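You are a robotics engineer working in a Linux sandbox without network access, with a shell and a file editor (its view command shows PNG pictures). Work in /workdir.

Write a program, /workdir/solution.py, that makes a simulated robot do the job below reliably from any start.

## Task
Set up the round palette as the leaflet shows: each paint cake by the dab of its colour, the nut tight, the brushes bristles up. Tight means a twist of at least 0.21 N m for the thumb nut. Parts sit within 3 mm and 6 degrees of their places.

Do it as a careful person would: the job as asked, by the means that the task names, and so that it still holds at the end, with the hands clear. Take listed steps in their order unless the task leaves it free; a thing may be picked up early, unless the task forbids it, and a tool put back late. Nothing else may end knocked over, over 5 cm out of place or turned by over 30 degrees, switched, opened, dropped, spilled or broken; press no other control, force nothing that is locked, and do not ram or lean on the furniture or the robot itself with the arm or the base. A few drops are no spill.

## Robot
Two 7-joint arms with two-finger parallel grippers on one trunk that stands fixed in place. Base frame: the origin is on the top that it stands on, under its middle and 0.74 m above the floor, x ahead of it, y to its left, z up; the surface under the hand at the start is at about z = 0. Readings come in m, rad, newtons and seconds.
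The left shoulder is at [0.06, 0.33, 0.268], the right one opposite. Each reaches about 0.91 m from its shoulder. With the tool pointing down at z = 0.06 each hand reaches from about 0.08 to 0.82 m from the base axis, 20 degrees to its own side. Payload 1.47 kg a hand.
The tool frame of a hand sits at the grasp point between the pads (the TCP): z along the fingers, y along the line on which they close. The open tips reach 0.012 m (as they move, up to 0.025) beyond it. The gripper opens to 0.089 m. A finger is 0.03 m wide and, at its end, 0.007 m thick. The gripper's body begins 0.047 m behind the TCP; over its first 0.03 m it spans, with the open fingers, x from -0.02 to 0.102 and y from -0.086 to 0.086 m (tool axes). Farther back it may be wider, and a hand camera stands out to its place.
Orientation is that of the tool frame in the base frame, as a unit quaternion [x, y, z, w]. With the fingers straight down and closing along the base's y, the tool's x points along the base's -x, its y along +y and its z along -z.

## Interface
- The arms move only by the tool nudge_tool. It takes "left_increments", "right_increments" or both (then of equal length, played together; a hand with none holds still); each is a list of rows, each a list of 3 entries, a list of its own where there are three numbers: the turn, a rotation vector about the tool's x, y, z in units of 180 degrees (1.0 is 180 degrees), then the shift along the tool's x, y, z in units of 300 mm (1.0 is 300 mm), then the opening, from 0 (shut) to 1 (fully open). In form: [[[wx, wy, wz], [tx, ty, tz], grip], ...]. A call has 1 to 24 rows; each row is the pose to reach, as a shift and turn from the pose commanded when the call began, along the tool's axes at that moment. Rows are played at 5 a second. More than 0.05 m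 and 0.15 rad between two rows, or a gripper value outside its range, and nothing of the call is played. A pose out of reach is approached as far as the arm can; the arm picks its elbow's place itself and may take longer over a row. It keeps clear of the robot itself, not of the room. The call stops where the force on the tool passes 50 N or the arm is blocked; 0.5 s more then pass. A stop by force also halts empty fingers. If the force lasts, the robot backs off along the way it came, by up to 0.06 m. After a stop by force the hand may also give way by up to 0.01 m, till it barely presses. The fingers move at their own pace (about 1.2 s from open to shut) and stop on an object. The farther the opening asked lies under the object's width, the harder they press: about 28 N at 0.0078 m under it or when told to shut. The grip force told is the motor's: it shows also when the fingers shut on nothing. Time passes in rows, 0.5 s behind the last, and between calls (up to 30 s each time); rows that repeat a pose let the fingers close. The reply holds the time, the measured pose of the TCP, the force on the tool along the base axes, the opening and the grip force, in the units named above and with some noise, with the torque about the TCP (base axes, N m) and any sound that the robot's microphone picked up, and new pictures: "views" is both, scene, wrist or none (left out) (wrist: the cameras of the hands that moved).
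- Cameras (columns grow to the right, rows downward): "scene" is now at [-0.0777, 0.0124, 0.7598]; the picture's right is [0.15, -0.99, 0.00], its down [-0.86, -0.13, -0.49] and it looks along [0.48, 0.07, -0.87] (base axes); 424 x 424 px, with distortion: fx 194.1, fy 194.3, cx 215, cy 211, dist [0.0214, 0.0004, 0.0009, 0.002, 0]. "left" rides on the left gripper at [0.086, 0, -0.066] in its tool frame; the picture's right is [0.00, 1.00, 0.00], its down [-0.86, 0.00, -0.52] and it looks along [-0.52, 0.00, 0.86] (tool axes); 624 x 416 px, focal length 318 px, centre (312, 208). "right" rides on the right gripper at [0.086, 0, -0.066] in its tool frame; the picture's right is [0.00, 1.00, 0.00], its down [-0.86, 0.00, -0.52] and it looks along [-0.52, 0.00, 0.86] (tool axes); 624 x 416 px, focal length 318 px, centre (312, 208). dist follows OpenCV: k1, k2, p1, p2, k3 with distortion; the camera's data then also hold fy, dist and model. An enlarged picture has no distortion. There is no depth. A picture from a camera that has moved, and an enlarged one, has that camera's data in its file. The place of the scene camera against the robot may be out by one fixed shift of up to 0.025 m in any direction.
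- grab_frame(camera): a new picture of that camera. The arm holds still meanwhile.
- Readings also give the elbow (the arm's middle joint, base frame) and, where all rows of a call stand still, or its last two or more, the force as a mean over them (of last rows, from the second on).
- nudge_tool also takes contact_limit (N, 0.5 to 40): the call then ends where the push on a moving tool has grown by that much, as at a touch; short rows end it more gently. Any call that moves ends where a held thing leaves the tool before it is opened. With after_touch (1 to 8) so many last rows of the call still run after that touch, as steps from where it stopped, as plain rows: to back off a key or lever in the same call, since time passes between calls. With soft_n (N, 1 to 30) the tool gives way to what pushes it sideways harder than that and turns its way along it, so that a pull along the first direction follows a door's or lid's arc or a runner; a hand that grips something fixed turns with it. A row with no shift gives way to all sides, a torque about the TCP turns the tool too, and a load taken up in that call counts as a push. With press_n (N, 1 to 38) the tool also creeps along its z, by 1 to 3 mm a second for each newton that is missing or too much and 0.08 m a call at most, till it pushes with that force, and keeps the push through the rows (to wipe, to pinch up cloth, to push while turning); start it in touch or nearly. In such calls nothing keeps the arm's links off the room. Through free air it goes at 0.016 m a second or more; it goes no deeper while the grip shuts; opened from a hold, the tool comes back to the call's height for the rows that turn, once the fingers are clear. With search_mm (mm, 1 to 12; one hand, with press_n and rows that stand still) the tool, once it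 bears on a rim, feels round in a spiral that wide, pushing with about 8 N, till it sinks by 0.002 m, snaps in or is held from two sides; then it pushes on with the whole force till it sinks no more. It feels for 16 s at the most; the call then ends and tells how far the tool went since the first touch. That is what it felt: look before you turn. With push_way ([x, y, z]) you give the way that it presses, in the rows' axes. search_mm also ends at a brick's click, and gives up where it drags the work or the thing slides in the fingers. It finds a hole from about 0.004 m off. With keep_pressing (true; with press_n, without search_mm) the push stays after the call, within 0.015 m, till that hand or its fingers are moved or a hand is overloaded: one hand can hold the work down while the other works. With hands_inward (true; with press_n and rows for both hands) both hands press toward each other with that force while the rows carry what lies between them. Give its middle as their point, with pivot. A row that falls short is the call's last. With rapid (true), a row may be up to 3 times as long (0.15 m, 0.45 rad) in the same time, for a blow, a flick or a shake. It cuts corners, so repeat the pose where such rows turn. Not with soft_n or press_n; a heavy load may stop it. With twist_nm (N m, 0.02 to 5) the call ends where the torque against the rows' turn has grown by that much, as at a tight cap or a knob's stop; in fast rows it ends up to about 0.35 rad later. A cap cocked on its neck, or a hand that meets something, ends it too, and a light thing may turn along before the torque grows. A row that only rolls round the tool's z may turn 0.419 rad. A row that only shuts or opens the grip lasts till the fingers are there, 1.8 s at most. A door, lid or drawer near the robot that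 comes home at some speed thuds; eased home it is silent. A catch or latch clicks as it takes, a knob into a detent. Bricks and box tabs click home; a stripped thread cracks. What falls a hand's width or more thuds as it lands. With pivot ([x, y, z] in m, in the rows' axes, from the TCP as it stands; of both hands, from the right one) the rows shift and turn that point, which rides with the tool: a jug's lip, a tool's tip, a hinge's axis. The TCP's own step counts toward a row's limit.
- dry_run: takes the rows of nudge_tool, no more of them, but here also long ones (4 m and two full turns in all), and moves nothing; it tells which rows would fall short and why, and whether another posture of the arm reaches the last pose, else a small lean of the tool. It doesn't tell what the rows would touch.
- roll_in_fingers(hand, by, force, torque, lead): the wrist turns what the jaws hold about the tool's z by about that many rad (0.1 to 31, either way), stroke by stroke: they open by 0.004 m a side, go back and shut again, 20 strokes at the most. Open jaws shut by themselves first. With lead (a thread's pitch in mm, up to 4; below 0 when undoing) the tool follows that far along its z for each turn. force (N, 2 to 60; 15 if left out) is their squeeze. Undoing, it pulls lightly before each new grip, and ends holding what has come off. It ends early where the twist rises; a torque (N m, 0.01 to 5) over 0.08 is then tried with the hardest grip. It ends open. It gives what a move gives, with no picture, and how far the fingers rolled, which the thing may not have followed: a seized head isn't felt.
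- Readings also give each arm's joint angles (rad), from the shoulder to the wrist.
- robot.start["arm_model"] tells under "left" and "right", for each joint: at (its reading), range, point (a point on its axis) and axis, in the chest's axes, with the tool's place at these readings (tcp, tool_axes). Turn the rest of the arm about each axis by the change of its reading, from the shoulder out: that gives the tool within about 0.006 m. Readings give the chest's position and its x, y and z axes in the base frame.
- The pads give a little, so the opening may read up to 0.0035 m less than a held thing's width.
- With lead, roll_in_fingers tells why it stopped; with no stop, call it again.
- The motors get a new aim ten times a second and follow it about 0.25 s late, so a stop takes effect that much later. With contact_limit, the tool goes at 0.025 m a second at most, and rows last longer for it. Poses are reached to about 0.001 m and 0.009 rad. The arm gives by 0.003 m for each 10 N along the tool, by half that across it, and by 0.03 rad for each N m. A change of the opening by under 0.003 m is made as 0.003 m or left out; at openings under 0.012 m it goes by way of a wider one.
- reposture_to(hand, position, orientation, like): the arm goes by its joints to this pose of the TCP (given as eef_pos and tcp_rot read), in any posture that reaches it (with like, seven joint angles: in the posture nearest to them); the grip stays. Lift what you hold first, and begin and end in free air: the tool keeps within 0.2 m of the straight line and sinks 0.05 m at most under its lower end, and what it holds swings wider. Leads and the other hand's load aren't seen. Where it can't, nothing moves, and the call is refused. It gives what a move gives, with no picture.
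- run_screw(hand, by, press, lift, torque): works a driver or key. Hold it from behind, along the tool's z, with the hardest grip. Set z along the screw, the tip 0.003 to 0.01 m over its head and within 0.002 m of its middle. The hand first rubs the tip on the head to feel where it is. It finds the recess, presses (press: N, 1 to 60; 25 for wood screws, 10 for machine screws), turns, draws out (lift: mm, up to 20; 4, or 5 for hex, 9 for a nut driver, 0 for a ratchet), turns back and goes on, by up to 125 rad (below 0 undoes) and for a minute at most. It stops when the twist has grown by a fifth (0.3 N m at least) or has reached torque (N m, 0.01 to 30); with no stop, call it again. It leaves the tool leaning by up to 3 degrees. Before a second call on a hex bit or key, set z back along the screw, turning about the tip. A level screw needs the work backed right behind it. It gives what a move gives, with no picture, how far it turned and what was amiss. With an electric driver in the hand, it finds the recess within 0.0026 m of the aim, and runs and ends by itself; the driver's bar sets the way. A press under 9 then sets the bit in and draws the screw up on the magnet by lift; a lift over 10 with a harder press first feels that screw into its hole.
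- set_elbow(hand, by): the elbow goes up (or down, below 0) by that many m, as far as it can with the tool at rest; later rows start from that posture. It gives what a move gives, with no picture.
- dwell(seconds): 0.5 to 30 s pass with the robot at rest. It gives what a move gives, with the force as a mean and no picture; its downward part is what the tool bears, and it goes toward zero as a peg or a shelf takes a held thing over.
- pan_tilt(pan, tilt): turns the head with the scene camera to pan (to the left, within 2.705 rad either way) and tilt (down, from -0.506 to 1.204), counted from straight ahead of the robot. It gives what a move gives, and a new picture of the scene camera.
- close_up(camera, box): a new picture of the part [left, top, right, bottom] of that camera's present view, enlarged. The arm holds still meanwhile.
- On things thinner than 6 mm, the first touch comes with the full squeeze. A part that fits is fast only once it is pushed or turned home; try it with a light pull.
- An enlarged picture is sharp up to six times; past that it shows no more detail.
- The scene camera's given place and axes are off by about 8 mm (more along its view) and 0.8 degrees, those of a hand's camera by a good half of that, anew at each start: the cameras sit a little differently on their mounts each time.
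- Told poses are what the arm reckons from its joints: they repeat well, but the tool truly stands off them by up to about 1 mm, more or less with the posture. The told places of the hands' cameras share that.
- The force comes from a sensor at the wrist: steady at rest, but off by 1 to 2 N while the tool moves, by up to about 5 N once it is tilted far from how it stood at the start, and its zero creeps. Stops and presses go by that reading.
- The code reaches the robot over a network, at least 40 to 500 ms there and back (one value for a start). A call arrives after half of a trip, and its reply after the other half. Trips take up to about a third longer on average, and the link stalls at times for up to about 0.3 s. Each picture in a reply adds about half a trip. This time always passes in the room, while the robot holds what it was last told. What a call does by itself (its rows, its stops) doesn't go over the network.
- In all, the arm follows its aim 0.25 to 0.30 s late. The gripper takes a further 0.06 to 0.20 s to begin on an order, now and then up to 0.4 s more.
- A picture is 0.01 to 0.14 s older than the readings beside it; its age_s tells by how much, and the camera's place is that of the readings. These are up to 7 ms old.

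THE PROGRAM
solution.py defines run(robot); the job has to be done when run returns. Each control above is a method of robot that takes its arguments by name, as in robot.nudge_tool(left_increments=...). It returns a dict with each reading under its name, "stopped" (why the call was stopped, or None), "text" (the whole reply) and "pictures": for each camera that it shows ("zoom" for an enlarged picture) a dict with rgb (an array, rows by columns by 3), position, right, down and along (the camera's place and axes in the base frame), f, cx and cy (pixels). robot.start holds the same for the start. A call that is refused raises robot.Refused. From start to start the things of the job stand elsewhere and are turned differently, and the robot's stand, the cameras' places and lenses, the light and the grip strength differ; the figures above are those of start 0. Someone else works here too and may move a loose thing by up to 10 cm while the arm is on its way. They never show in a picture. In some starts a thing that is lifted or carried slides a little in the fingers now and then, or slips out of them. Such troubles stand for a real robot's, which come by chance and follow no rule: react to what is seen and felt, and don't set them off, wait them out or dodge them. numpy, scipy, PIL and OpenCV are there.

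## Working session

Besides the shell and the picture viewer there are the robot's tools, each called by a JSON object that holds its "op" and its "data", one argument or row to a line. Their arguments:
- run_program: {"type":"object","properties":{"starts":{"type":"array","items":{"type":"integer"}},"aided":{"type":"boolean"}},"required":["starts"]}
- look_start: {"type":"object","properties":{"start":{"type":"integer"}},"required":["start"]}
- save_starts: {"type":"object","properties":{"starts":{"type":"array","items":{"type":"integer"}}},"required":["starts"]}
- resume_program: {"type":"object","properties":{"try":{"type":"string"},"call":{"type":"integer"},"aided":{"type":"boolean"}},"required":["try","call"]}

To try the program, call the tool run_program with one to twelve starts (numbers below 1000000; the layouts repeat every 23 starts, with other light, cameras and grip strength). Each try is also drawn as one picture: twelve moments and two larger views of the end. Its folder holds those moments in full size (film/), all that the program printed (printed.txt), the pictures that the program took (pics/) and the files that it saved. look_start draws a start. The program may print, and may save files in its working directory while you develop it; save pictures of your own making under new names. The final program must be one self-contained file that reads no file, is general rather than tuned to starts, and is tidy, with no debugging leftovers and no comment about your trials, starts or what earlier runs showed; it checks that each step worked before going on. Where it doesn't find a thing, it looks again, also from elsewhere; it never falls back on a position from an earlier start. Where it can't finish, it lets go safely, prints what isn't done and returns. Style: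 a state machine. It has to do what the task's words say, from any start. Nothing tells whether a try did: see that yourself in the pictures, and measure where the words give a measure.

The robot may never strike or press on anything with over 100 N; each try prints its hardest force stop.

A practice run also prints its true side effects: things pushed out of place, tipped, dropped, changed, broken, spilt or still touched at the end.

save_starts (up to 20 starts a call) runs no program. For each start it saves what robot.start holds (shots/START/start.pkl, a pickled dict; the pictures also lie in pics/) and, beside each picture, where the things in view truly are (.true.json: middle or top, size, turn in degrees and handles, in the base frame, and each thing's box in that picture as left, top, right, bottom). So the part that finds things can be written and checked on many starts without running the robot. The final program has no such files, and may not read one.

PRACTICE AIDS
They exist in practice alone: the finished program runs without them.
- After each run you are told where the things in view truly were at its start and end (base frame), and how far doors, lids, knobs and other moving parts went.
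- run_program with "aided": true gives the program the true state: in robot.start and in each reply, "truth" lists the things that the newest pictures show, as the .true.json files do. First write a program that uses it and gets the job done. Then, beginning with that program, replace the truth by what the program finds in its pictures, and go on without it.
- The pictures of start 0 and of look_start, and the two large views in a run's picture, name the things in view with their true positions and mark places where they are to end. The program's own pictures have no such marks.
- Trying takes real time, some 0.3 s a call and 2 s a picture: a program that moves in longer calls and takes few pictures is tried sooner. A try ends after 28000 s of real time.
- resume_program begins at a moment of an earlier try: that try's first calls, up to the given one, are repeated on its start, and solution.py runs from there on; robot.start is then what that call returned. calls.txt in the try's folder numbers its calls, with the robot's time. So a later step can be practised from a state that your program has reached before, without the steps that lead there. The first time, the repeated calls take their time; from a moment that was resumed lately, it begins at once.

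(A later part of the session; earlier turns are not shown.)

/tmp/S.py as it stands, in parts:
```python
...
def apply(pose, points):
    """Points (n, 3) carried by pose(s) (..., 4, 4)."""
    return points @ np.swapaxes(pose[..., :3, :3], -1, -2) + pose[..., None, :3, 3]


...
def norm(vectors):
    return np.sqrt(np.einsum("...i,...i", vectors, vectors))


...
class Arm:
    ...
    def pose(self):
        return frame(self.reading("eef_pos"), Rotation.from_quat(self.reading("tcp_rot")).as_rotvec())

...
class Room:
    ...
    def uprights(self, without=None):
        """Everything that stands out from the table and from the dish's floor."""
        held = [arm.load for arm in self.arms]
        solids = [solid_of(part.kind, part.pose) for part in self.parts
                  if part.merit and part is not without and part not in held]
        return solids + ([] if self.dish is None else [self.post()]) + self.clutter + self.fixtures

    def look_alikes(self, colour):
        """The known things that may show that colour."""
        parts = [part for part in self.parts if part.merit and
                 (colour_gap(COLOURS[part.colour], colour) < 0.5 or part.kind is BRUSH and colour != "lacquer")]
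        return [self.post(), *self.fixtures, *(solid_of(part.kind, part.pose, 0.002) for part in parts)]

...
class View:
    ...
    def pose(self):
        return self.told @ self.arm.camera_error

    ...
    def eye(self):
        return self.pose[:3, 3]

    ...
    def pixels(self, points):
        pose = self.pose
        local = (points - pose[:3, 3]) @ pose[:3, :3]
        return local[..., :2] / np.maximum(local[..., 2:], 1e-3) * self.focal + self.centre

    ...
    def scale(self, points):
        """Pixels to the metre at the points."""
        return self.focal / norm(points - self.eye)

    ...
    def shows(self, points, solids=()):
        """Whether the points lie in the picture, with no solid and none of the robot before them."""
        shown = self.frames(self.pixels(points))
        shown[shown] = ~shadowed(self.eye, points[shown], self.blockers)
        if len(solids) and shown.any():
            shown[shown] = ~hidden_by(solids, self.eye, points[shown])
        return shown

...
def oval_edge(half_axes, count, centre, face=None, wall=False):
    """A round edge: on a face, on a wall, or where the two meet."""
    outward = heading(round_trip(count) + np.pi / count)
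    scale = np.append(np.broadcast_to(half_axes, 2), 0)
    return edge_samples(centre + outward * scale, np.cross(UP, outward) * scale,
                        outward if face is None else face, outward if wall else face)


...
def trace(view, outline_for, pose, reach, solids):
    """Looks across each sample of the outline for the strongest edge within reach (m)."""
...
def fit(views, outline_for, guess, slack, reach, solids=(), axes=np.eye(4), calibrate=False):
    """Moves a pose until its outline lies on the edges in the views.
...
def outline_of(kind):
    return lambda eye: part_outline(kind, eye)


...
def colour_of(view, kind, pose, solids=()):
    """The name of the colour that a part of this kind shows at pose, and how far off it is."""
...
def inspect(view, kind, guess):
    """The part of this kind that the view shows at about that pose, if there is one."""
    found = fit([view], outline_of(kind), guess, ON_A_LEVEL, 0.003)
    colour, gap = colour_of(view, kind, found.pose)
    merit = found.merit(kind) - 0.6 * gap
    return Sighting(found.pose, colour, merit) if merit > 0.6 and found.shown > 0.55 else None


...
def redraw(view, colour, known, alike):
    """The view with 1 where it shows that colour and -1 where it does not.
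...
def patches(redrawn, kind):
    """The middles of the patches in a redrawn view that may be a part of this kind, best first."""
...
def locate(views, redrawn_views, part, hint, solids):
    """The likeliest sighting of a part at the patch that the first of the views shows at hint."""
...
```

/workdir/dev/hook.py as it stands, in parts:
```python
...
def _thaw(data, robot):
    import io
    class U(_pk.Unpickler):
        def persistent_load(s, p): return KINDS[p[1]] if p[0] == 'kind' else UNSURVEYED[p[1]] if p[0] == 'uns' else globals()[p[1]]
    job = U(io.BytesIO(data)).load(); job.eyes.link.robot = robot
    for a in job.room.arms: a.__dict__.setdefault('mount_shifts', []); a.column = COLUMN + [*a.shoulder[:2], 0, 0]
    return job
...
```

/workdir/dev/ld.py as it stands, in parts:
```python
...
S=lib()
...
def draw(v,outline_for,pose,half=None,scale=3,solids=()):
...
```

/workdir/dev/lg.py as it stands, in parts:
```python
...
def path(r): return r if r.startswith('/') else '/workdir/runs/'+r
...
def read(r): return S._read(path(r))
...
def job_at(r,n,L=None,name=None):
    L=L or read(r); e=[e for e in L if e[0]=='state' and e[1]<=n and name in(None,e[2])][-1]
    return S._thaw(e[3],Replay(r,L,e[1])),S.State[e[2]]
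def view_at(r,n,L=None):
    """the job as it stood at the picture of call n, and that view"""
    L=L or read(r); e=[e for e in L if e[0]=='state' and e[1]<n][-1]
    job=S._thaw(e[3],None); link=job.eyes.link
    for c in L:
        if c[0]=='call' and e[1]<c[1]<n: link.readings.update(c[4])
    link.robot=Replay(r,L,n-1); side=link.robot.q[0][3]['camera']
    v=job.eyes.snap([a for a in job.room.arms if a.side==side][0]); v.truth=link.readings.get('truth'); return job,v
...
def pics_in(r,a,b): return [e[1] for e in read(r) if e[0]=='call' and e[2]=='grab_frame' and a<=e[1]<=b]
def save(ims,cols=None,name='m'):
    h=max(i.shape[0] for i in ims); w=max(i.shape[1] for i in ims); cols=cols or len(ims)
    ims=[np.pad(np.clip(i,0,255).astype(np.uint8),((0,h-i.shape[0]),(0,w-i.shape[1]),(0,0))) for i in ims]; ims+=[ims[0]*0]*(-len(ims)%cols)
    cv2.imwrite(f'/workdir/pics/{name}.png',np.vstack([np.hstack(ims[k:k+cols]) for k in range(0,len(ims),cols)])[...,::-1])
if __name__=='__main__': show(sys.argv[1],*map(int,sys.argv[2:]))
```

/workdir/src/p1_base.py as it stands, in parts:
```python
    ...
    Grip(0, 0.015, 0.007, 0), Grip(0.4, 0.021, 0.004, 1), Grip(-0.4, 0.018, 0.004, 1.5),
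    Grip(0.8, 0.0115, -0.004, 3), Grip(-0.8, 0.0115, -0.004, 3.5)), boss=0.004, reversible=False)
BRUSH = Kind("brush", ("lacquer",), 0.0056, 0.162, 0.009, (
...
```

View /workdir/pics/m.png

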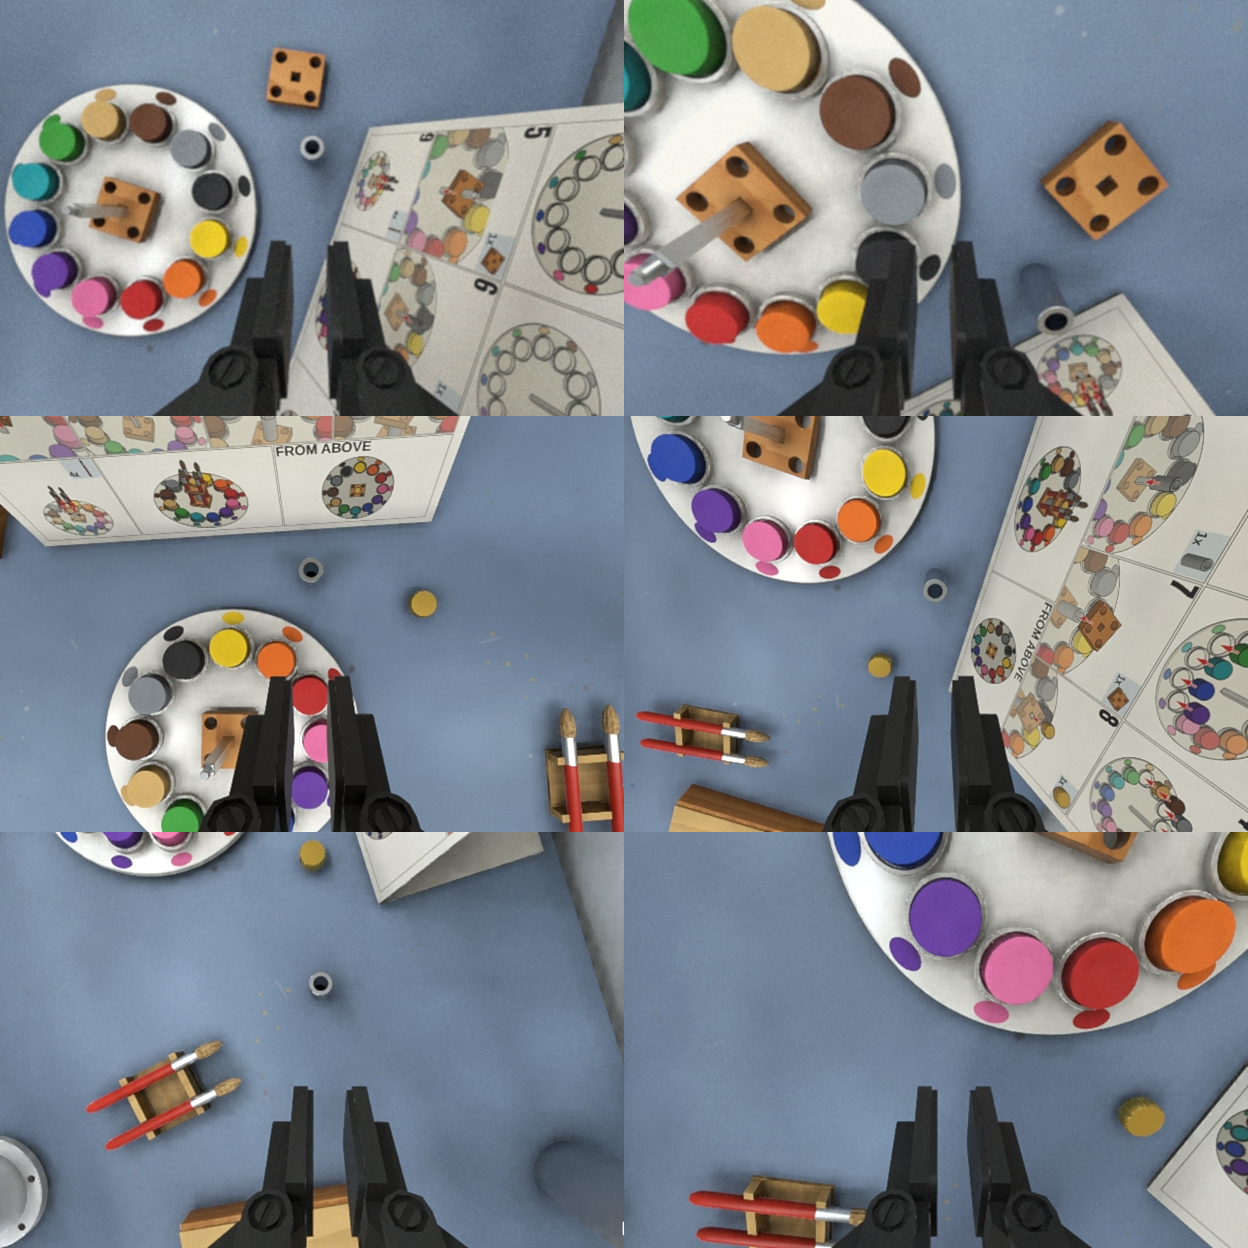

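```bash
cd /workdir; for s in 46 55; do cat runs/025_start$s/printed.txt; done; cat > /tmp/c.py <<'E'
import sys,time; sys.path[:0]=['/workdir/dev']
from lg import *
np.set_printoptions(precision=3,suppress=True,linewidth=200)
for r in ('025_start46','025_start55','025_start56','025_start49'):
    print(r)
    for e in read(r):
        if e[0]=='state' and 'nut' in e[4]:
            job=S._thaw(e[3],None); p=job.part
            if p.kind is S.NUT: print('  ',e[1],e[2],p.pose[:3,3],p.pose[:3,2],round(p.merit,2),p.upset)
E
python3 /tmp/c.py
```

```text
DROP pink paint cake
grasp: the pink paint cake has left the fingers
DROP beige paint cake
grasp: the beige paint cake has left the fingers
DROP spacer sleeve
grasp: the spacer sleeve has left the fingers
grasp: the fingers have not got the thumb nut
DROP thumb nut
grasp: the thumb nut has left the fingers
grasp: the thumb nut is not where it was
approach: the thumb nut is not where it was
approach: the thumb nut is not where it was
DEV STOP
calls 509 sim 1007 real 1271 cpu 174
DROP red paint cake
grasp: the red paint cake has left the fingers
grasp: the fingers have not got the red paint cake
DROP purple paint cake
grasp: the purple paint cake has left the fingers
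DROP brush plate
grasp: the brush plate has left the fingers
DROP thumb nut
grasp: the thumb nut has left the fingers
search: the thumb nut is not to be found
search: the thumb nut is not to be found
carry: the left arm was stopped on its way: stopped (left hand): the held thing left the tool; the commanded pose is now the measured one
DEV STOP
calls 787 sim 1493 real 1881 cpu 316
025_start46
   412 APPROACH [ 0.489 -0.151  0.009] [-0.  0.  1.] 0.8 False
   419 GRASP [ 0.486 -0.151  0.009] [-0. -0.  1.] 0.9 False
   422 RECOVER [ 0.486 -0.151  0.009] [ 0. -0.  1.] 0.0 True
   423 CHOOSE [ 0.486 -0.151  0.009] [ 0. -0.  1.] 0.0 True
   423 SEARCH [ 0.486 -0.151  0.009] [ 0. -0.  1.] 0.0 True
   432 CHOOSE [ 0.389 -0.169  0.015] [-0.014  0.003 -1.   ] 0.66 True
   432 APPROACH [ 0.389 -0.169  0.015] [-0.014  0.003 -1.   ] 0.66 True
   436 GRASP [ 0.389 -0.169  0.015] [-0.014  0.003 -1.   ] 0.71 True
   443 RECOVER [ 0.39  -0.169  0.015] [-0.014  0.003 -1.   ] 0.66 True
   445 CHOOSE [ 0.39  -0.169  0.124] [-0.014  0.    -1.   ] 0.0 True
   445 SEARCH [ 0.39  -0.169  0.124] [-0.014  0.    -1.   ] 0.0 True
   454 CHOOSE [ 0.346 -0.301  0.01 ] [-0.007  0.004 -1.   ] 0.87 True
   454 APPROACH [ 0.346 -0.301  0.01 ] [-0.007  0.004 -1.   ] 0.87 True
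   459 GRASP [ 0.346 -0.302  0.01 ] [-0.007  0.004 -1.   ] 0.92 True
   463 CARRY [ 0.346 -0.301  0.01 ] [-0.007  0.004 -1.   ] 0.73 True
   463 SET_DOWN [ 0.346 -0.301  0.01 ] [-0.007  0.004 -1.   ] 0.73 True
   467 RECOVER [ 0.289 -0.2    0.017] [-1.    -0.002  0.001] 0.0 True
   468 CHOOSE [ 0.289 -0.2    0.017] [-1.    -0.002  0.001] 0.0 True
   468 SEARCH [ 0.289 -0.2    0.017] [-1.    -0.002  0.001] 0.0 True
   477 CHOOSE [ 0.289 -0.2    0.015] [-0.994 -0.013  0.105] 0.71 True
   477 APPROACH [ 0.289 -0.2    0.015] [-0.994 -0.013  0.105] 0.71 True
   481 GRASP [ 0.29  -0.2    0.015] [-0.988 -0.116  0.105] 0.64 True
   482 RECOVER [ 0.29  -0.2    0.015] [-0.988 -0.116  0.105] 0.0 True
   483 CHOOSE [ 0.29  -0.2    0.015] [-0.988 -0.116  0.105] 0.0 True
   483 SEARCH [ 0.29  -0.2    0.015] [-0.988 -0.116  0.105] 0.0 True
   492 CHOOSE [ 0.289 -0.2    0.013] [-0.995 -0.022  0.098] 0.7 True
   492 APPROACH [ 0.289 -0.2    0.013] [-0.995 -0.022  0.098] 0.7 True
   495 RECOVER [ 0.289 -0.2    0.013] [-0.995 -0.022  0.098] 0.0 True
   496 CHOOSE [ 0.289 -0.2    0.013] [-0.995 -0.022  0.098] 0.0 True
   496 SEARCH [ 0.289 -0.2    0.013] [-0.995 -0.022  0.098] 0.0 True
   505 CHOOSE [ 0.289 -0.2    0.013] [-0.997 -0.004  0.081] 0.69 True
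   505 APPROACH [ 0.289 -0.2    0.013] [-0.997 -0.004  0.081] 0.69 True
   508 RECOVER [ 0.289 -0.2    0.013] [-0.997 -0.004  0.081] 0.0 True
   509 CHOOSE [ 0.289 -0.2    0.013] [-0.997 -0.004  0.081] 0.0 True
025_start55
   415 APPROACH [ 0.474 -0.015  0.009] [-0. -0.  1.] 0.8 False
   419 GRASP [ 0.475 -0.017  0.009] [-0.  0.  1.] 0.94 False
   425 RECOVER [ 0.475 -0.016  0.009] [-0.  0.  1.] 0.97 False
   427 CHOOSE [ 0.475 -0.015  0.124] [-0.002 -0.001  1.   ] 0.0 True
   427 SEARCH [ 0.475 -0.015  0.124] [-0.002 -0.001  1.   ] 0.0 True
   436 CHOOSE [ 0.434 -0.006  0.01 ] [-0.017 -0.024 -1.   ] 0.92 True
   436 APPROACH [ 0.434 -0.006  0.01 ] [-0.017 -0.024 -1.   ] 0.92 True
   441 GRASP [ 0.435 -0.006  0.01 ] [-0.017 -0.024 -1.   ] 0.85 True
   445 CARRY [ 0.434 -0.006  0.01 ] [-0.018 -0.024 -1.   ] 0.73 True
   445 SET_DOWN [ 0.434 -0.006  0.01 ] [-0.018 -0.024 -1.   ] 0.73 True
   450 RECOVER [0.349 0.41  0.017] [-1.    -0.002 -0.001] 0.0 True
   451 CHOOSE [0.349 0.41  0.017] [-1.    -0.002 -0.001] 0.0 True
   451 SEARCH [0.349 0.41  0.017] [-1.    -0.002 -0.001] 0.0 True
   608 RECOVER [0.349 0.41  0.017] [-1.    -0.002 -0.001] 0.0 True
   609 CHOOSE [0.349 0.41  0.017] [-1.    -0.002 -0.001] 0.0 True
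   609 SEARCH [0.349 0.41  0.017] [-1.    -0.002 -0.001] 0.0 True
   740 RECOVER [0.349 0.41  0.017] [-1.    -0.002 -0.001] 0.0 True
   740 CHOOSE [0.349 0.41  0.017] [-1.    -0.002 -0.001] 0.0 True
   740 SEARCH [0.349 0.41  0.017] [-1.    -0.002 -0.001] 0.0 True
   750 CHOOSE [0.357 0.413 0.013] [-0.824  0.016  0.566] 0.84 True
   750 APPROACH [0.357 0.413 0.013] [-0.824  0.016  0.566] 0.84 True
   755 GRASP [0.359 0.413 0.013] [-0.824 -0.017  0.566] 0.83 True
   759 CARRY [0.359 0.413 0.013] [-0.824 -0.005  0.566] 0.75 True
   760 RECOVER [0.359 0.413 0.013] [-0.824 -0.005  0.566] 0.75 True
   762 CHOOSE [0.357 0.413 0.128] [-0.825 -0.005  0.566] 0.0 True
   762 SEARCH [0.357 0.413 0.128] [-0.825 -0.005  0.566] 0.0 True
   772 CHOOSE [0.408 0.382 0.009] [-0.007  0.024 -1.   ] 0.84 True
   772 APPROACH [0.408 0.382 0.009] [-0.007  0.024 -1.   ] 0.84 True
   777 GRASP [0.408 0.383 0.009] [-0.007  0.024 -1.   ] 0.95 True
   781 CARRY [0.408 0.383 0.009] [-0.007  0.024 -1.   ] 0.98 True
   781 SET_DOWN [0.408 0.383 0.009] [-0.007  0.024 -1.   ] 0.98 True
   786 RECOVER [0.35  0.41  0.017] [-1.    -0.001  0.001] 0.0 True
   787 CHOOSE [0.35  0.41  0.017] [-1.    -0.001  0.001] 0.0 True
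025_start56
   436 SEARCH [ 0.373 -0.256  0.009] [-0. -0.  1.] 0.0 False
   441 CHOOSE [ 0.372 -0.256  0.009] [0. 0. 1.] 0.86 False
   441 APPROACH [ 0.372 -0.256  0.009] [0. 0. 1.] 0.86 False
   445 GRASP [ 0.372 -0.257  0.009] [0. 0. 1.] 0.87 False
   451 RECOVER [ 0.371 -0.257  0.009] [0. 0. 1.] 0.93 False
   453 CHOOSE [ 0.371 -0.257  0.124] [ 0. -0.  1.] 0.0 True
   453 SEARCH [ 0.371 -0.257  0.124] [ 0. -0.  1.] 0.0 True
   462 CHOOSE [ 0.243 -0.225  0.009] [-0.018 -0.003 -1.   ] 0.79 True
   462 APPROACH [ 0.243 -0.225  0.009] [-0.018 -0.003 -1.   ] 0.79 True
   467 GRASP [ 0.242 -0.226  0.009] [-0.018 -0.003 -1.   ] 0.93 True
   471 CARRY [ 0.242 -0.225  0.009] [-0.018 -0.003 -1.   ] 0.93 True
   471 SET_DOWN [ 0.242 -0.225  0.009] [-0.018 -0.003 -1.   ] 0.93 True
   477 RECOVER [ 0.32  -0.23   0.017] [-0.501 -0.865 -0.003] 0.0 True
   478 CHOOSE [ 0.32  -0.23   0.017] [-0.501 -0.865 -0.003] 0.0 True
   478 SEARCH [ 0.32  -0.23   0.017] [-0.501 -0.865 -0.003] 0.0 True
   487 CHOOSE [ 0.321 -0.23   0.015] [-0.528 -0.829 -0.184] 0.7 True
   487 APPROACH [ 0.321 -0.23   0.015] [-0.528 -0.829 -0.184] 0.7 True
   491 GRASP [ 0.321 -0.229  0.015] [-0.525 -0.831 -0.184] 0.66 True
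   492 RECOVER [ 0.321 -0.229  0.015] [-0.525 -0.831 -0.184] 0.0 True
   493 CHOOSE [ 0.321 -0.229  0.015] [-0.525 -0.831 -0.184] 0.0 True
   493 SEARCH [ 0.321 -0.229  0.015] [-0.525 -0.831 -0.184] 0.0 True
   503 CHOOSE [ 0.32  -0.231  0.013] [-0.505 -0.854 -0.124] 0.66 True
   503 APPROACH [ 0.32  -0.231  0.013] [-0.505 -0.854 -0.124] 0.66 True
   508 GRASP [ 0.321 -0.23   0.013] [-0.508 -0.853 -0.124] 0.67 True
   513 CARRY [ 0.32  -0.23   0.013] [-0.544 -0.83  -0.124] 0.73 True
   516 ALIGN [ 0.32  -0.23   0.013] [-0.544 -0.83  -0.124] 0.73 True
   517 RECOVER [ 0.32  -0.23   0.013] [-0.544 -0.83  -0.124] 0.73 True
   519 CARRY [ 0.32  -0.23   0.013] [-0.544 -0.83  -0.124] 0.73 True
   522 ALIGN [ 0.32  -0.23   0.013] [-0.544 -0.83  -0.124] 0.73 True
   525 INSERT [ 0.32  -0.23   0.013] [-0.544 -0.83  -0.124] 0.73 True
   534 RECOVER [ 0.32  -0.23   0.013] [-0.544 -0.83  -0.124] 0.73 True
   536 CARRY [ 0.32  -0.23   0.013] [-0.544 -0.83  -0.124] 0.73 True
   540 ALIGN [ 0.32  -0.23   0.013] [-0.544 -0.83  -0.124] 0.73 True
   543 INSERT [ 0.32  -0.23   0.013] [-0.544 -0.83  -0.124] 0.73 True
   551 RELEASE [ 0.32  -0.23   0.013] [-0.544 -0.83  -0.124] 0.73 True
   553 VERIFY [ 0.223 -0.01   0.107] [-0. -0.  1.] 0.73 True
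   554 CHOOSE [ 0.223 -0.011  0.107] [0. 0. 1.] 0.73 True
   554 TIGHTEN [ 0.223 -0.011  0.107] [0. 0. 1.] 0.73 True
   564 RELEASE [ 0.222 -0.01   0.107] [0. 0. 1.] 0.73 True
   566 VERIFY [ 0.223 -0.01   0.099] [-0. -0.  1.] 0.73 True
   567 CHOOSE [ 0.223 -0.01   0.099] [0. 0. 1.] 0.73 True
025_start49
   392 APPROACH [ 0.516 -0.014  0.009] [-0. -0.  1.] 0.8 False
   397 GRASP [ 0.516 -0.013  0.009] [-0. -0.  1.] 0.88 False
   403 RECOVER [ 0.516 -0.013  0.009] [-0. -0.  1.] 0.87 False
   405 CHOOSE [ 0.516 -0.013  0.124] [0. 0. 1.] 0.0 True
   405 SEARCH [ 0.516 -0.013  0.124] [0. 0. 1.] 0.0 True
   414 CHOOSE [0.477 0.059 0.01 ] [-0.024  0.017 -1.   ] 0.88 True
   414 APPROACH [0.477 0.059 0.01 ] [-0.024  0.017 -1.   ] 0.88 True
   419 GRASP [0.477 0.059 0.01 ] [-0.024  0.018 -1.   ] 0.87 True
   423 CARRY [0.477 0.059 0.01 ] [-0.024  0.018 -1.   ] 0.67 True
   423 SET_DOWN [0.477 0.059 0.01 ] [-0.024  0.018 -1.   ] 0.67 True
   428 RECOVER [0.38  0.41  0.017] [-1.    -0.002 -0.001] 0.0 True
   429 CHOOSE [0.38  0.41  0.017] [-1.    -0.002 -0.001] 0.0 True
   429 SEARCH [0.38  0.41  0.017] [-1.    -0.002 -0.001] 0.0 True
   450 CHOOSE [0.377 0.409 0.014] [-1.     0.014 -0.005] 0.66 True
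   450 APPROACH [0.377 0.409 0.014] [-1.     0.014 -0.005] 0.66 True
   452 RECOVER [0.377 0.409 0.014] [-1.     0.014 -0.005] 0.66 True
   453 CHOOSE [0.377 0.409 0.014] [-1.     0.014 -0.005] 0.66 True
   453 APPROACH [0.377 0.409 0.014] [-1.     0.014 -0.005] 0.66 True
   455 RECOVER [0.377 0.409 0.014] [-1.     0.014 -0.005] 0.66 True
   456 CHOOSE [0.377 0.409 0.014] [-1.     0.014 -0.005] 0.66 True
   456 APPROACH [0.377 0.409 0.014] [-1.     0.014 -0.005] 0.66 True
   458 RECOVER [0.377 0.409 0.014] [-1.     0.014 -0.005] 0.66 True
   459 CHOOSE [0.377 0.409 0.014] [-1.     0.014 -0.005] 0.66 True
   459 APPROACH [0.377 0.409 0.014] [-1.     0.014 -0.005] 0.66 True
   461 RECOVER [0.377 0.409 0.014] [-1.     0.014 -0.005] 0.66 True
   462 CHOOSE [0.377 0.409 0.014] [-1.     0.014 -0.005] 0.66 True
```

```bash
cd /workdir; cat > /tmp/c.py <<'E'
import sys,time; sys.path[:0]=['/workdir/dev']
from lg import *
np.set_printoptions(precision=3,suppress=True,linewidth=200)
ims=[]
for r,ns,at in (('025_start46',[(469,477),(478,482),(493,495)],477),('025_start55',[(452,462)],451),('025_start56',[(479,492)],487),('025_start46',[(413,422),(424,432)],419)):
    pose=job_at(r,at)[0].part.pose
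    for a,b in ns:
        for n in pics_in(r,a,b):
            job,v=view_at(r,n)
            if not v.shows(pose[None,:3,3])[0]: continue
            f=S.fit([v],S.outline_of(S.NUT),pose,S.ANY_WAY,0.003)
            s=v.scale(pose[:3,3]); half=int(0.025*s)
            im=draw(v,S.outline_of(S.NUT),f.pose,half,100/half); im=cv2.resize(im,(200,200))
            cv2.putText(im,f'{r[-2:]} {n} {f.support:.2f} {S.colour_of(v,S.NUT,f.pose)[1]:.2f}',(3,15),0,.5,(255,255,0),1); ims.append(im)
save(ims,6)
E
python3 /tmp/c.py; python3 dev/lg.py 025_start46 412 424 | cut -c1-200;  python3 dev/lg.py 025_start56 513 536 | cut -c1-200; python3 dev/lg.py 025_start55 750 762 | cut -c1-200
```

```text
412 pic left
-- CHOOSE brush plate t=735
-- APPROACH thumb nut t=735
413 repos l   [344.6, 564.5, 367.7] F [0.3, 0.2, 0.3] w 0.0644 0.2 
414 repos l   [229.0, 660.1, 370.1] F [0.1, 1.2, 0.5] w 0.0644 0.1 
415 nudge r 1r g41.0  [229.7, -660.2, 370.4] F [-0.2, 0.6, -0.1] w 0.0408 0.1 
416 repos r   [523.1, -264.1, 202.5] F [-0.4, 0.6, 0.0] w 0.0408 0.1 
417 repos r   [489.2, -151.2, 146.8] F [-0.3, 0.6, -0.3] w 0.0408 0.0 
418 pic right
419 nudge r 2r g41.0  [485.8, -150.5, 82.0] F [-0.2, 0.2, -0.1] w 0.0408 0.1 
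-- GRASP thumb nut t=749
420 pic right
421 nudge r 2r g41.0 {'contact_limit': 5} [485.2, -151.1, 31.6] F [-0.1, 0.7, 0.2] w 0.0408 0.1 
422 nudge r 1r g17.0  [485.3, -151.0, 31.8] F [-0.3, 0.7, 0.0] w 0.0168 0.0 
-- RECOVER thumb nut t=754
423 nudge r 6r g17.0 {'contact_limit': 16} [485.8, -151.0, 141.1] F [-0.1, 0.2, -0.3] w 0.0168 0.2 
-- CHOOSE thumb nut t=759
-- SEARCH thumb nut t=759
424 nudge r 1r g12.0  [485.7, -151.0, 140.9] F [0.0, 0.2, -0.5] w 0.0116 0.1 
513 nudge r 6r g17.0  [310.4, -244.3, 143.2] F [0.6, 0.4, -0.9] w 0.0275 25.5 
-- CARRY thumb nut t=846
514 repos r   [479.5, -228.1, 262.0] F [0.6, 0.7, -0.8] w 0.0275 25.6 
515 repos r   [375.3, -129.8, 345.9] F [0.5, 0.5, -0.4] w 0.0275 25.2 
516 repos r   [235.2, 1.2, 153.7] F [-0.1, 0.1, 0.2] w 0.0275 25.4 
-- ALIGN thumb nut t=852
517 pic right
-- RECOVER thumb nut t=852
518 nudge r 4r g17.0 {'contact_limit': 8} [235.3, 1.1, 169.5] F [0.0, 0.2, 0.3] w 0.0275 26.1 
519 nudge r 1r g17.0 {'contact_limit': 16} [235.0, 1.0, 189.1] F [-0.1, 0.1, 0.0] w 0.0275 25.6 
-- CARRY thumb nut t=855
520 repos r   [320.0, -10.3, 198.6] F [0.1, 0.2, -0.2] w 0.0275 25.4 
521 pic right
522 repos r   [246.0, -1.6, 156.6] F [0.3, 0.4, 0.3] w 0.0275 25.7 
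-- ALIGN thumb nut t=859
523 pic right
524 nudge r 1r g17.0 {'contact_limit': 8} [244.9, -2.7, 138.9] F [-0.2, 0.4, -0.1] w 0.0275 25.5 
525 pic right
-- INSERT thumb nut t=860
526 nudge r 1r g17.0 {'contact_limit': 8} [246.0, -2.7, 131.7] F [-0.1, 0.2, 0.1] w 0.0275 25.7 
527 nudge r 2r g17.0 {'contact_limit': 8} [245.6, -2.9, 126.1] F [0.2, 0.3, 0.1] w 0.0275 25.6 stopped in row 2 : the force on the tool changed by as much as was ask
528 nudge r 2r g17.0 {'press_n': 5, 'push_way': [0.625, -0.0, 0.781]} [246.1, -2.6, 125.7] F [-0.8, -1.0, 6.2] w 0.0275 24.8 
529 nudge r 3r g17.0 {'contact_limit': 3} [245.9, -2.6, 127.6] F [-0.2, 0.5, 0.2] w 0.0275 25.0 
530 nudge r 1r g17.0 {'contact_limit': 8} [245.9, -2.6, 125.2] F [0.0, 0.0, 0.1] w 0.0275 25.1 stopped in row 1 : the force on the tool changed by as much as was ask
531 nudge r 2r g17.0 {'press_n': 8, 'push_way': [0.633, 0.001, 0.774], 'search_mm': 4} [246.7, 3.2, 122.8] F [-0.5, 0.1, 8.6] w 0.0273 24.9 
532 nudge r 2r g17.0 {'press_n': 5, 'push_way': [0.628, -0.0, 0.778]} [246.7, 3.3, 122.8] F [0.0, -0.3, 4.1] w 0.0273 24.7 
533 nudge r 3r g17.0 {'contact_limit': 3} [246.6, 2.9, 125.6] F [-0.2, 0.2, 0.0] w 0.0273 24.6 
534 nudge r 1r g17.0 {'contact_limit': 8} [247.2, 2.9, 122.8] F [0.4, 0.2, 0.7] w 0.0273 24.7 stopped in row 1 : the force on the tool changed by as much as was ask
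-- RECOVER thumb nut t=887
535 nudge r 3r g17.0 {'contact_limit': 8} [246.3, 2.5, 137.7] F [0.1, 0.1, -0.5] w 0.0273 25.2 
536 nudge r 1r g17.0 {'contact_limit': 16} [246.1, 2.6, 158.1] F [0.0, 0.1, -0.4] w 0.0273 24.6 
-- CARRY thumb nut t=890
750 pic left
-- CHOOSE thumb nut t=1416
-- APPROACH thumb nut t=1416
751 nudge l 1r g41.0  [333.3, 397.6, 132.5] F [0.1, -0.1, -0.3] w 0.0408 0.0 
752 repos l   [432.9, 432.0, 248.4] F [1.0, -1.9, -1.1] w 0.0408 0.1 
753 repos l   [338.5, 413.2, 143.4] F [0.1, -1.2, -0.5] w 0.0408 0.0 
754 pic left
755 nudge l 2r g41.0  [340.6, 412.7, 78.6] F [0.1, -1.2, -0.4] w 0.0408 0.1 
-- GRASP thumb nut t=1426
756 pic left
757 nudge l 2r g41.0 {'contact_limit': 5} [341.0, 413.1, 29.0] F [0.7, -1.1, 0.2] w 0.0408 0.5 
758 nudge l 1r g17.0  [340.3, 412.6, 29.7] F [-0.1, -2.5, 2.7] w 0.0281 27.7 
759 nudge l 6r g17.0  [339.1, 413.3, 144.0] F [0.5, -1.2, -0.4] w 0.0272 0.3 
-- CARRY thumb nut t=1432
760 repos l   [339.3, 413.2, 143.8] F [0.3, -1.3, -0.8] w 0.0168 0.2 stopped : the held thing left the tool; the commanded pose is now the 
-- RECOVER thumb nut t=1433
761 nudge l 1r g36.0  [339.2, 413.2, 143.7] F [0.3, -1.4, -0.7] w 0.036 0.2 
762 nudge l 1r g36.0 {'contact_limit': 16} [339.2, 413.1, 164.3] F [0.7, -1.2, -0.7] w 0.036 0.1 
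-- CHOOSE thumb nut t=1436
-- SEARCH thumb nut t=1436
```

View /workdir/pics/m.png

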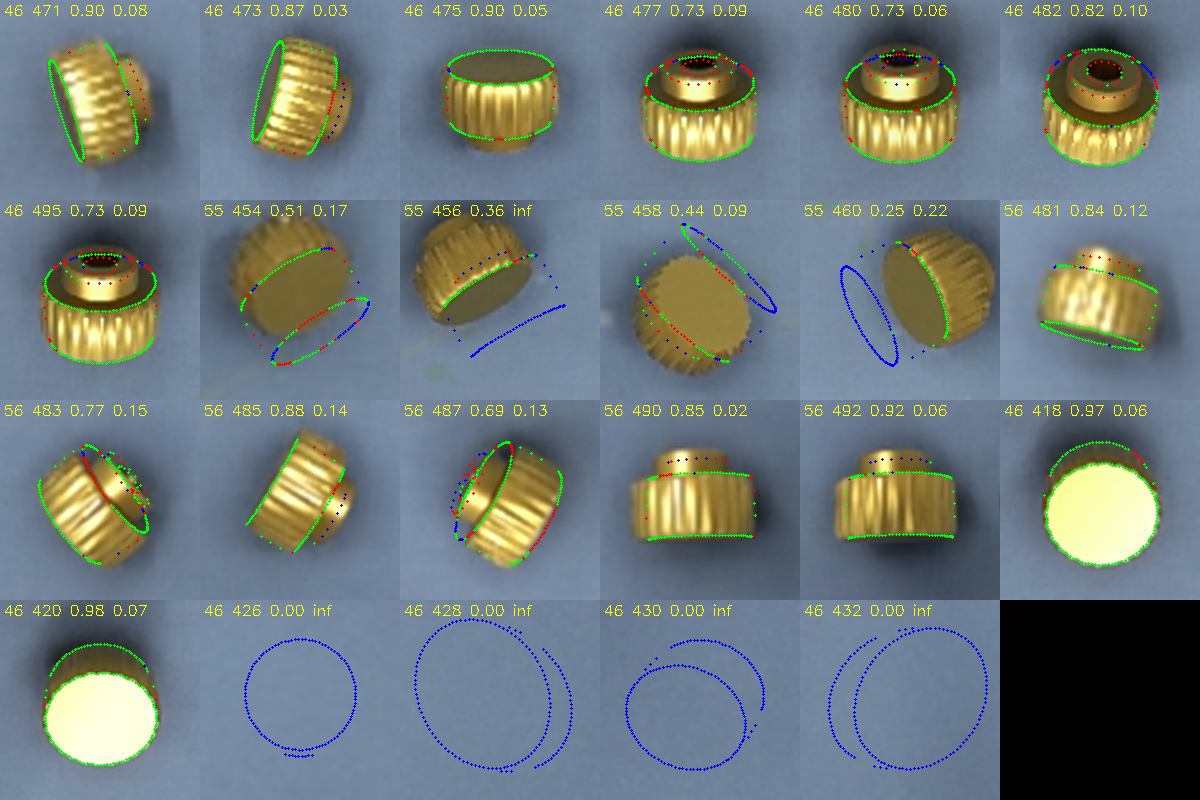

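```bash
cd /workdir; cat > /tmp/c.py <<'E'
import sys,time; sys.path[:0]=['/workdir/dev']
from lg import *
from scipy.optimize import least_squares
np.set_printoptions(precision=4,suppress=True,linewidth=200)
U=S.UP
def model(p):
    top,low,foot,R,r,bore=p
    def f(eye):
        out=[S.oval_edge(R,60,top*U,U,wall=True),S.oval_edge(R,60,low*U,-U,wall=True)]
        if eye[2]<0.3*S.norm(eye): out+=[S.oval_edge(r,40,foot*U,-U,wall=True),S.oval_edge(bore,30,foot*U,-U)]
        return np.concatenate(out)
    return f
ims=[]
for r,(a,b),at in (('025_start46',(469,482),477),('025_start46',(484,495),492),('025_start56',(479,492),487),('025_start55',(741,756),750),('025_start49',(443,450),450),('025_start55',(428,442),436),('025_start56',(454,468),462)):
    pose=job_at(r,at)[0].part.pose
    V=[view_at(r,n)[1] for n in pics_in(r,a,b)]; V=[v for v in V if v.shows(pose[None,:3,3])[0] and v.eye[2]<0.28]
    p=np.array([.009,-.005,-.011,.013,.008,.004])
    for it in range(4):
        pose=S.fit(V,model(p),pose,S.ANY_WAY,0.002).pose
        # per-edge offsets
        res=[]
        for k,(rad,lev,face,wall) in enumerate(((3,0,U,True),(3,1,-U,True),(4,2,-U,True),(5,2,-U,False))):
            T=[t for v in V if (t:=S.trace(v,lambda eye:S.oval_edge(p[rad],60,p[lev]*U,face,wall=wall),pose,0.001,()))]
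            def rs(x):
                o=[]
                for t in T:
                    pts=t.points*[1+x[0]/p[rad],1+x[0]/p[rad],1]+x[1]*U
                    o.append(np.sum((t.view.pixels(S.apply(pose,pts))-t.pixels)*t.normals,1)[t.sharp])
                return np.r_[np.concatenate(o),x*300]
            x=least_squares(rs,[0,0],loss='cauchy',f_scale=0.7,x_scale=1e-3).x if T else np.zeros(2)
            res.append((p[rad]+x[0],p[lev]+x[1]))
        res=np.array(res); p=np.array([res[0,1],res[1,1],res[2,1],res[:2,0].mean(),res[2,0],res[3,0]])
    print(r,len(V),pose[:3,3],pose[:3,2],(res*1000).round(1).tolist())
    for v in V[:5]:
        half=int(0.02*v.scale(pose[:3,3])); ims.append(cv2.resize(draw(v,model(p),pose,half,100/half),(200,200)))
save(ims,6)
E
python3 /tmp/c.py
```

```text
025_start46 5 [ 0.2883 -0.2002  0.0143] [-0.9949 -0.0141  0.0997] [[13.2, 7.9], [13.2, -4.8], [8.7, -10.4], [4.0, -10.7]]
025_start46 4 [ 0.2883 -0.2001  0.0148] [-0.9958 -0.0126  0.0907] [[13.2, 7.7], [13.0, -4.9], [8.5, -10.7], [4.0, -10.9]]
025_start56 5 [ 0.32   -0.2304  0.0147] [-0.4998 -0.8472 -0.1801] [[14.7, 7.5], [13.8, -5.1], [8.9, -10.4], [8.8, -10.5]]
025_start55 5 [0.3573 0.4131 0.0146] [-0.8245  0.0134  0.5657] [[13.0, 9.0], [13.2, -3.5], [8.2, -9.6], [4.0, -9.7]]
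025_start49 3 [0.3763 0.4086 0.0122] [-0.9958  0.0188  0.0901] [[14.7, 8.8], [13.8, -4.6], [7.8, -10.7], [2.6, -11.0]]
025_start55 5 [ 0.434  -0.0063  0.0115] [ 0.0275 -0.0039 -0.9996] [[12.6, 10.1], [13.2, -3.4], [8.4, -7.7], [4.1, -9.3]]
025_start56 5 [ 0.2426 -0.2253  0.0102] [ 0.0018  0.0043 -1.    ] [[12.6, 11.4], [13.3, -3.1], [8.2, -8.3], [4.1, -9.2]]
```

View /workdir/pics/m.png

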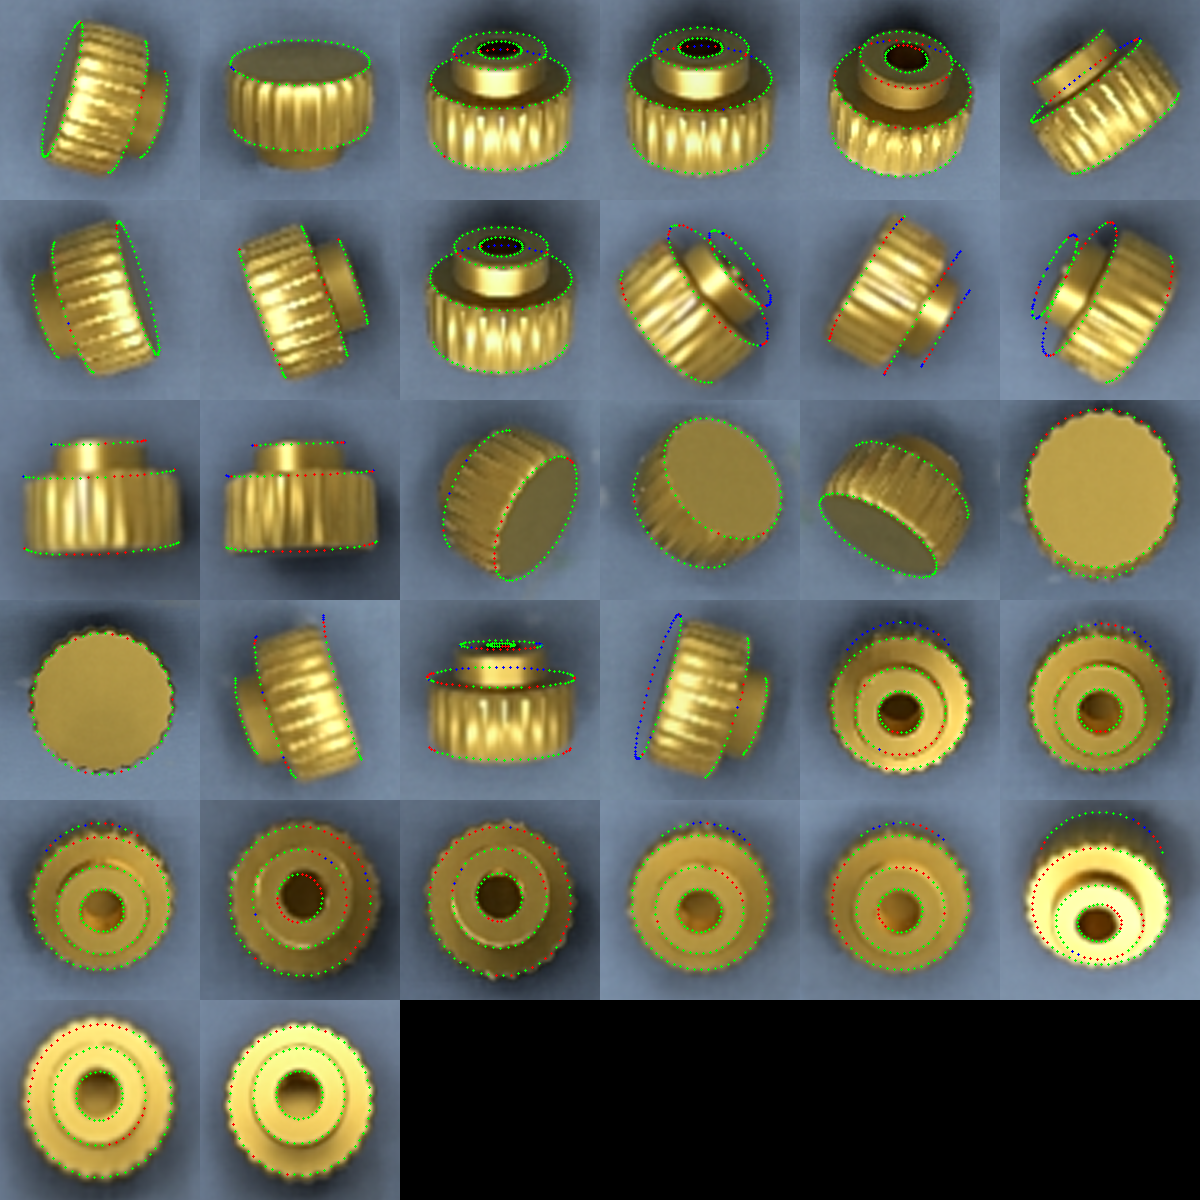

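```bash
cd /workdir; sed -i 's/Grip(-0.8, 0.0115, -0.004, 3.5)), boss=0.004/Grip(-0.8, 0.0115, -0.004, 3.5)), boss=0.006/; s/^NUT_BORE, NUT_BOSS_RADIUS, NUT_MEAN_RADIUS = .*/NUT_BORE, NUT_BOSS_RADIUS, NUT_MEAN_RADIUS = 0.004, 0.0083, 0.0131/' src/p1_base.py
cat > dev/nuts.py <<'E'
import sys,time,pickle,os; sys.path[:0]=['/workdir/dev']
from lg import *
np.set_printoptions(precision=3,suppress=True,linewidth=200)
CASES=[('025_start46',424,'up'),('025_start46',446,'down'),('025_start46',469,'lie'),('025_start46',484,'lie'),('025_start46',497,'lie'),
('025_start55',428,'down'),('025_start55',452,'tilt'),('025_start55',610,'tilt'),('025_start55',741,'tilt'),('025_start55',763,'down'),
('025_start56',454,'down'),('025_start56',479,'lie'),('025_start56',494,'lie'),('025_start49',406,'down'),('025_start49',430,'lie')]
def case(r,a):
    ps=pics_in(r,a,a+16)[:4]; job=view_at(r,ps[0])[0]; return job,[view_at(r,n)[1] for n in ps]
if __name__=='__main__':
  for r,a,lab in CASES:
    job,V=case(r,a); room=job.room; part=job.part; t=time.time()
    known,alike=room.uprights(),room.look_alikes('brass'); R=[S.redraw(v,'brass',known,alike) for v in V]
    hints=S.patches(R[0],S.NUT); hint=hints[S.norm(hints-V[1].middle).argmin()]
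    g=S.locate(V[:1],R[:1],part,hint,known); f=S.locate(V,R,part,hint,known)
    ins=[S.inspect(v,S.NUT,f.pose) for v in V]
    print(r,a,lab,'wide',round(g.merit,2),g.pose[:3,2],'all',round(f.merit,2),f.pose[:3,3],f.pose[:3,2],[i and round(float(i.merit),2) for i in ins],round(time.time()-t,1))
E
python3 dev/nuts.py
```

```text
025_start46 424 up wide 1.0 [0.303 0.262 0.916] all 0.71 [ 0.389 -0.169  0.017] [-0.03 -0.   -1.  ] [None, 0.62, 0.7, 0.64] 3.0
025_start46 446 down wide 0.93 [-0.014 -0.022 -1.   ] all 0.87 [ 0.346 -0.301  0.011] [ 0.004  0.019 -1.   ] [0.88, 0.77, 0.85, 0.76] 3.1
025_start46 469 lie wide 0.81 [ 0.945 -0.037  0.325] all 0.9 [ 0.29  -0.2    0.014] [-0.994  0.002  0.108] [0.93, 0.89, 0.91, 0.88] 2.8
025_start46 484 lie wide 0.85 [-0.966  0.001  0.258] all 0.69 [ 0.292 -0.199  0.011] [-0.911  0.04   0.411] [None, None, None, 0.68] 2.7
025_start46 497 lie wide 0.83 [-0.971 -0.036  0.235] all 0.7 [ 0.292 -0.201  0.012] [-0.921 -0.063  0.384] [0.65, None, None, 0.64] 2.7
025_start55 428 down wide 1.0 [ 0.015  0.002 -1.   ] all 0.93 [ 0.434 -0.006  0.012] [-0.004 -0.012 -1.   ] [0.98, 0.84, 0.93, 0.91] 2.8
025_start55 452 tilt wide 0.77 [ 0.135 -0.034 -0.99 ] all 0.6 [0.356 0.413 0.018] [-0.372  0.015 -0.928] [None, None, 0.63, None] 2.7
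025_start55 610 tilt wide 0.74 [-0.147  0.127 -0.981] all 0.85 [0.358 0.413 0.014] [-0.811  0.001  0.585] [0.82, 0.8, 0.73, 0.76] 2.8
025_start55 741 tilt wide 0.82 [ 0.238 -0.052 -0.97 ] all 0.64 [0.357 0.413 0.017] [-0.379 -0.    -0.925] [None, None, 0.6, None] 2.8
025_start55 763 down wide 0.99 [ 0.011  0.01  -1.   ] all 0.88 [0.408 0.382 0.011] [-0.003  0.02  -1.   ] [0.97, 0.85, 0.91, 0.84] 2.7
025_start56 454 down wide 0.93 [-0.144  0.08  -0.986] all 0.82 [ 0.243 -0.225  0.01 ] [-0.003 -0.022 -1.   ] [0.81, 0.93, 0.89, 0.83] 2.7
025_start56 479 lie wide 0.75 [-0.536 -0.837  0.107] all 0.65 [ 0.321 -0.23   0.013] [-0.488 -0.862 -0.137] [0.74, None, 0.71, None] 2.8
025_start56 494 lie wide 0.78 [0.443 0.855 0.268] all 0.73 [ 0.32  -0.231  0.014] [-0.491 -0.871 -0.033] [0.97, 0.64, 0.77, 0.74] 2.9
025_start49 406 down wide 0.97 [ 0.02   0.026 -0.999] all 0.89 [0.477 0.059 0.012] [-0.019  0.009 -1.   ] [0.93, 0.85, 0.83, 0.85] 3.0
025_start49 430 lie wide 0.52 [-0.937 -0.11   0.332] all 0.24 [0.243 0.545 0.02 ] [ 0.429 -0.188 -0.884] [None, None, None, None] 2.7
```

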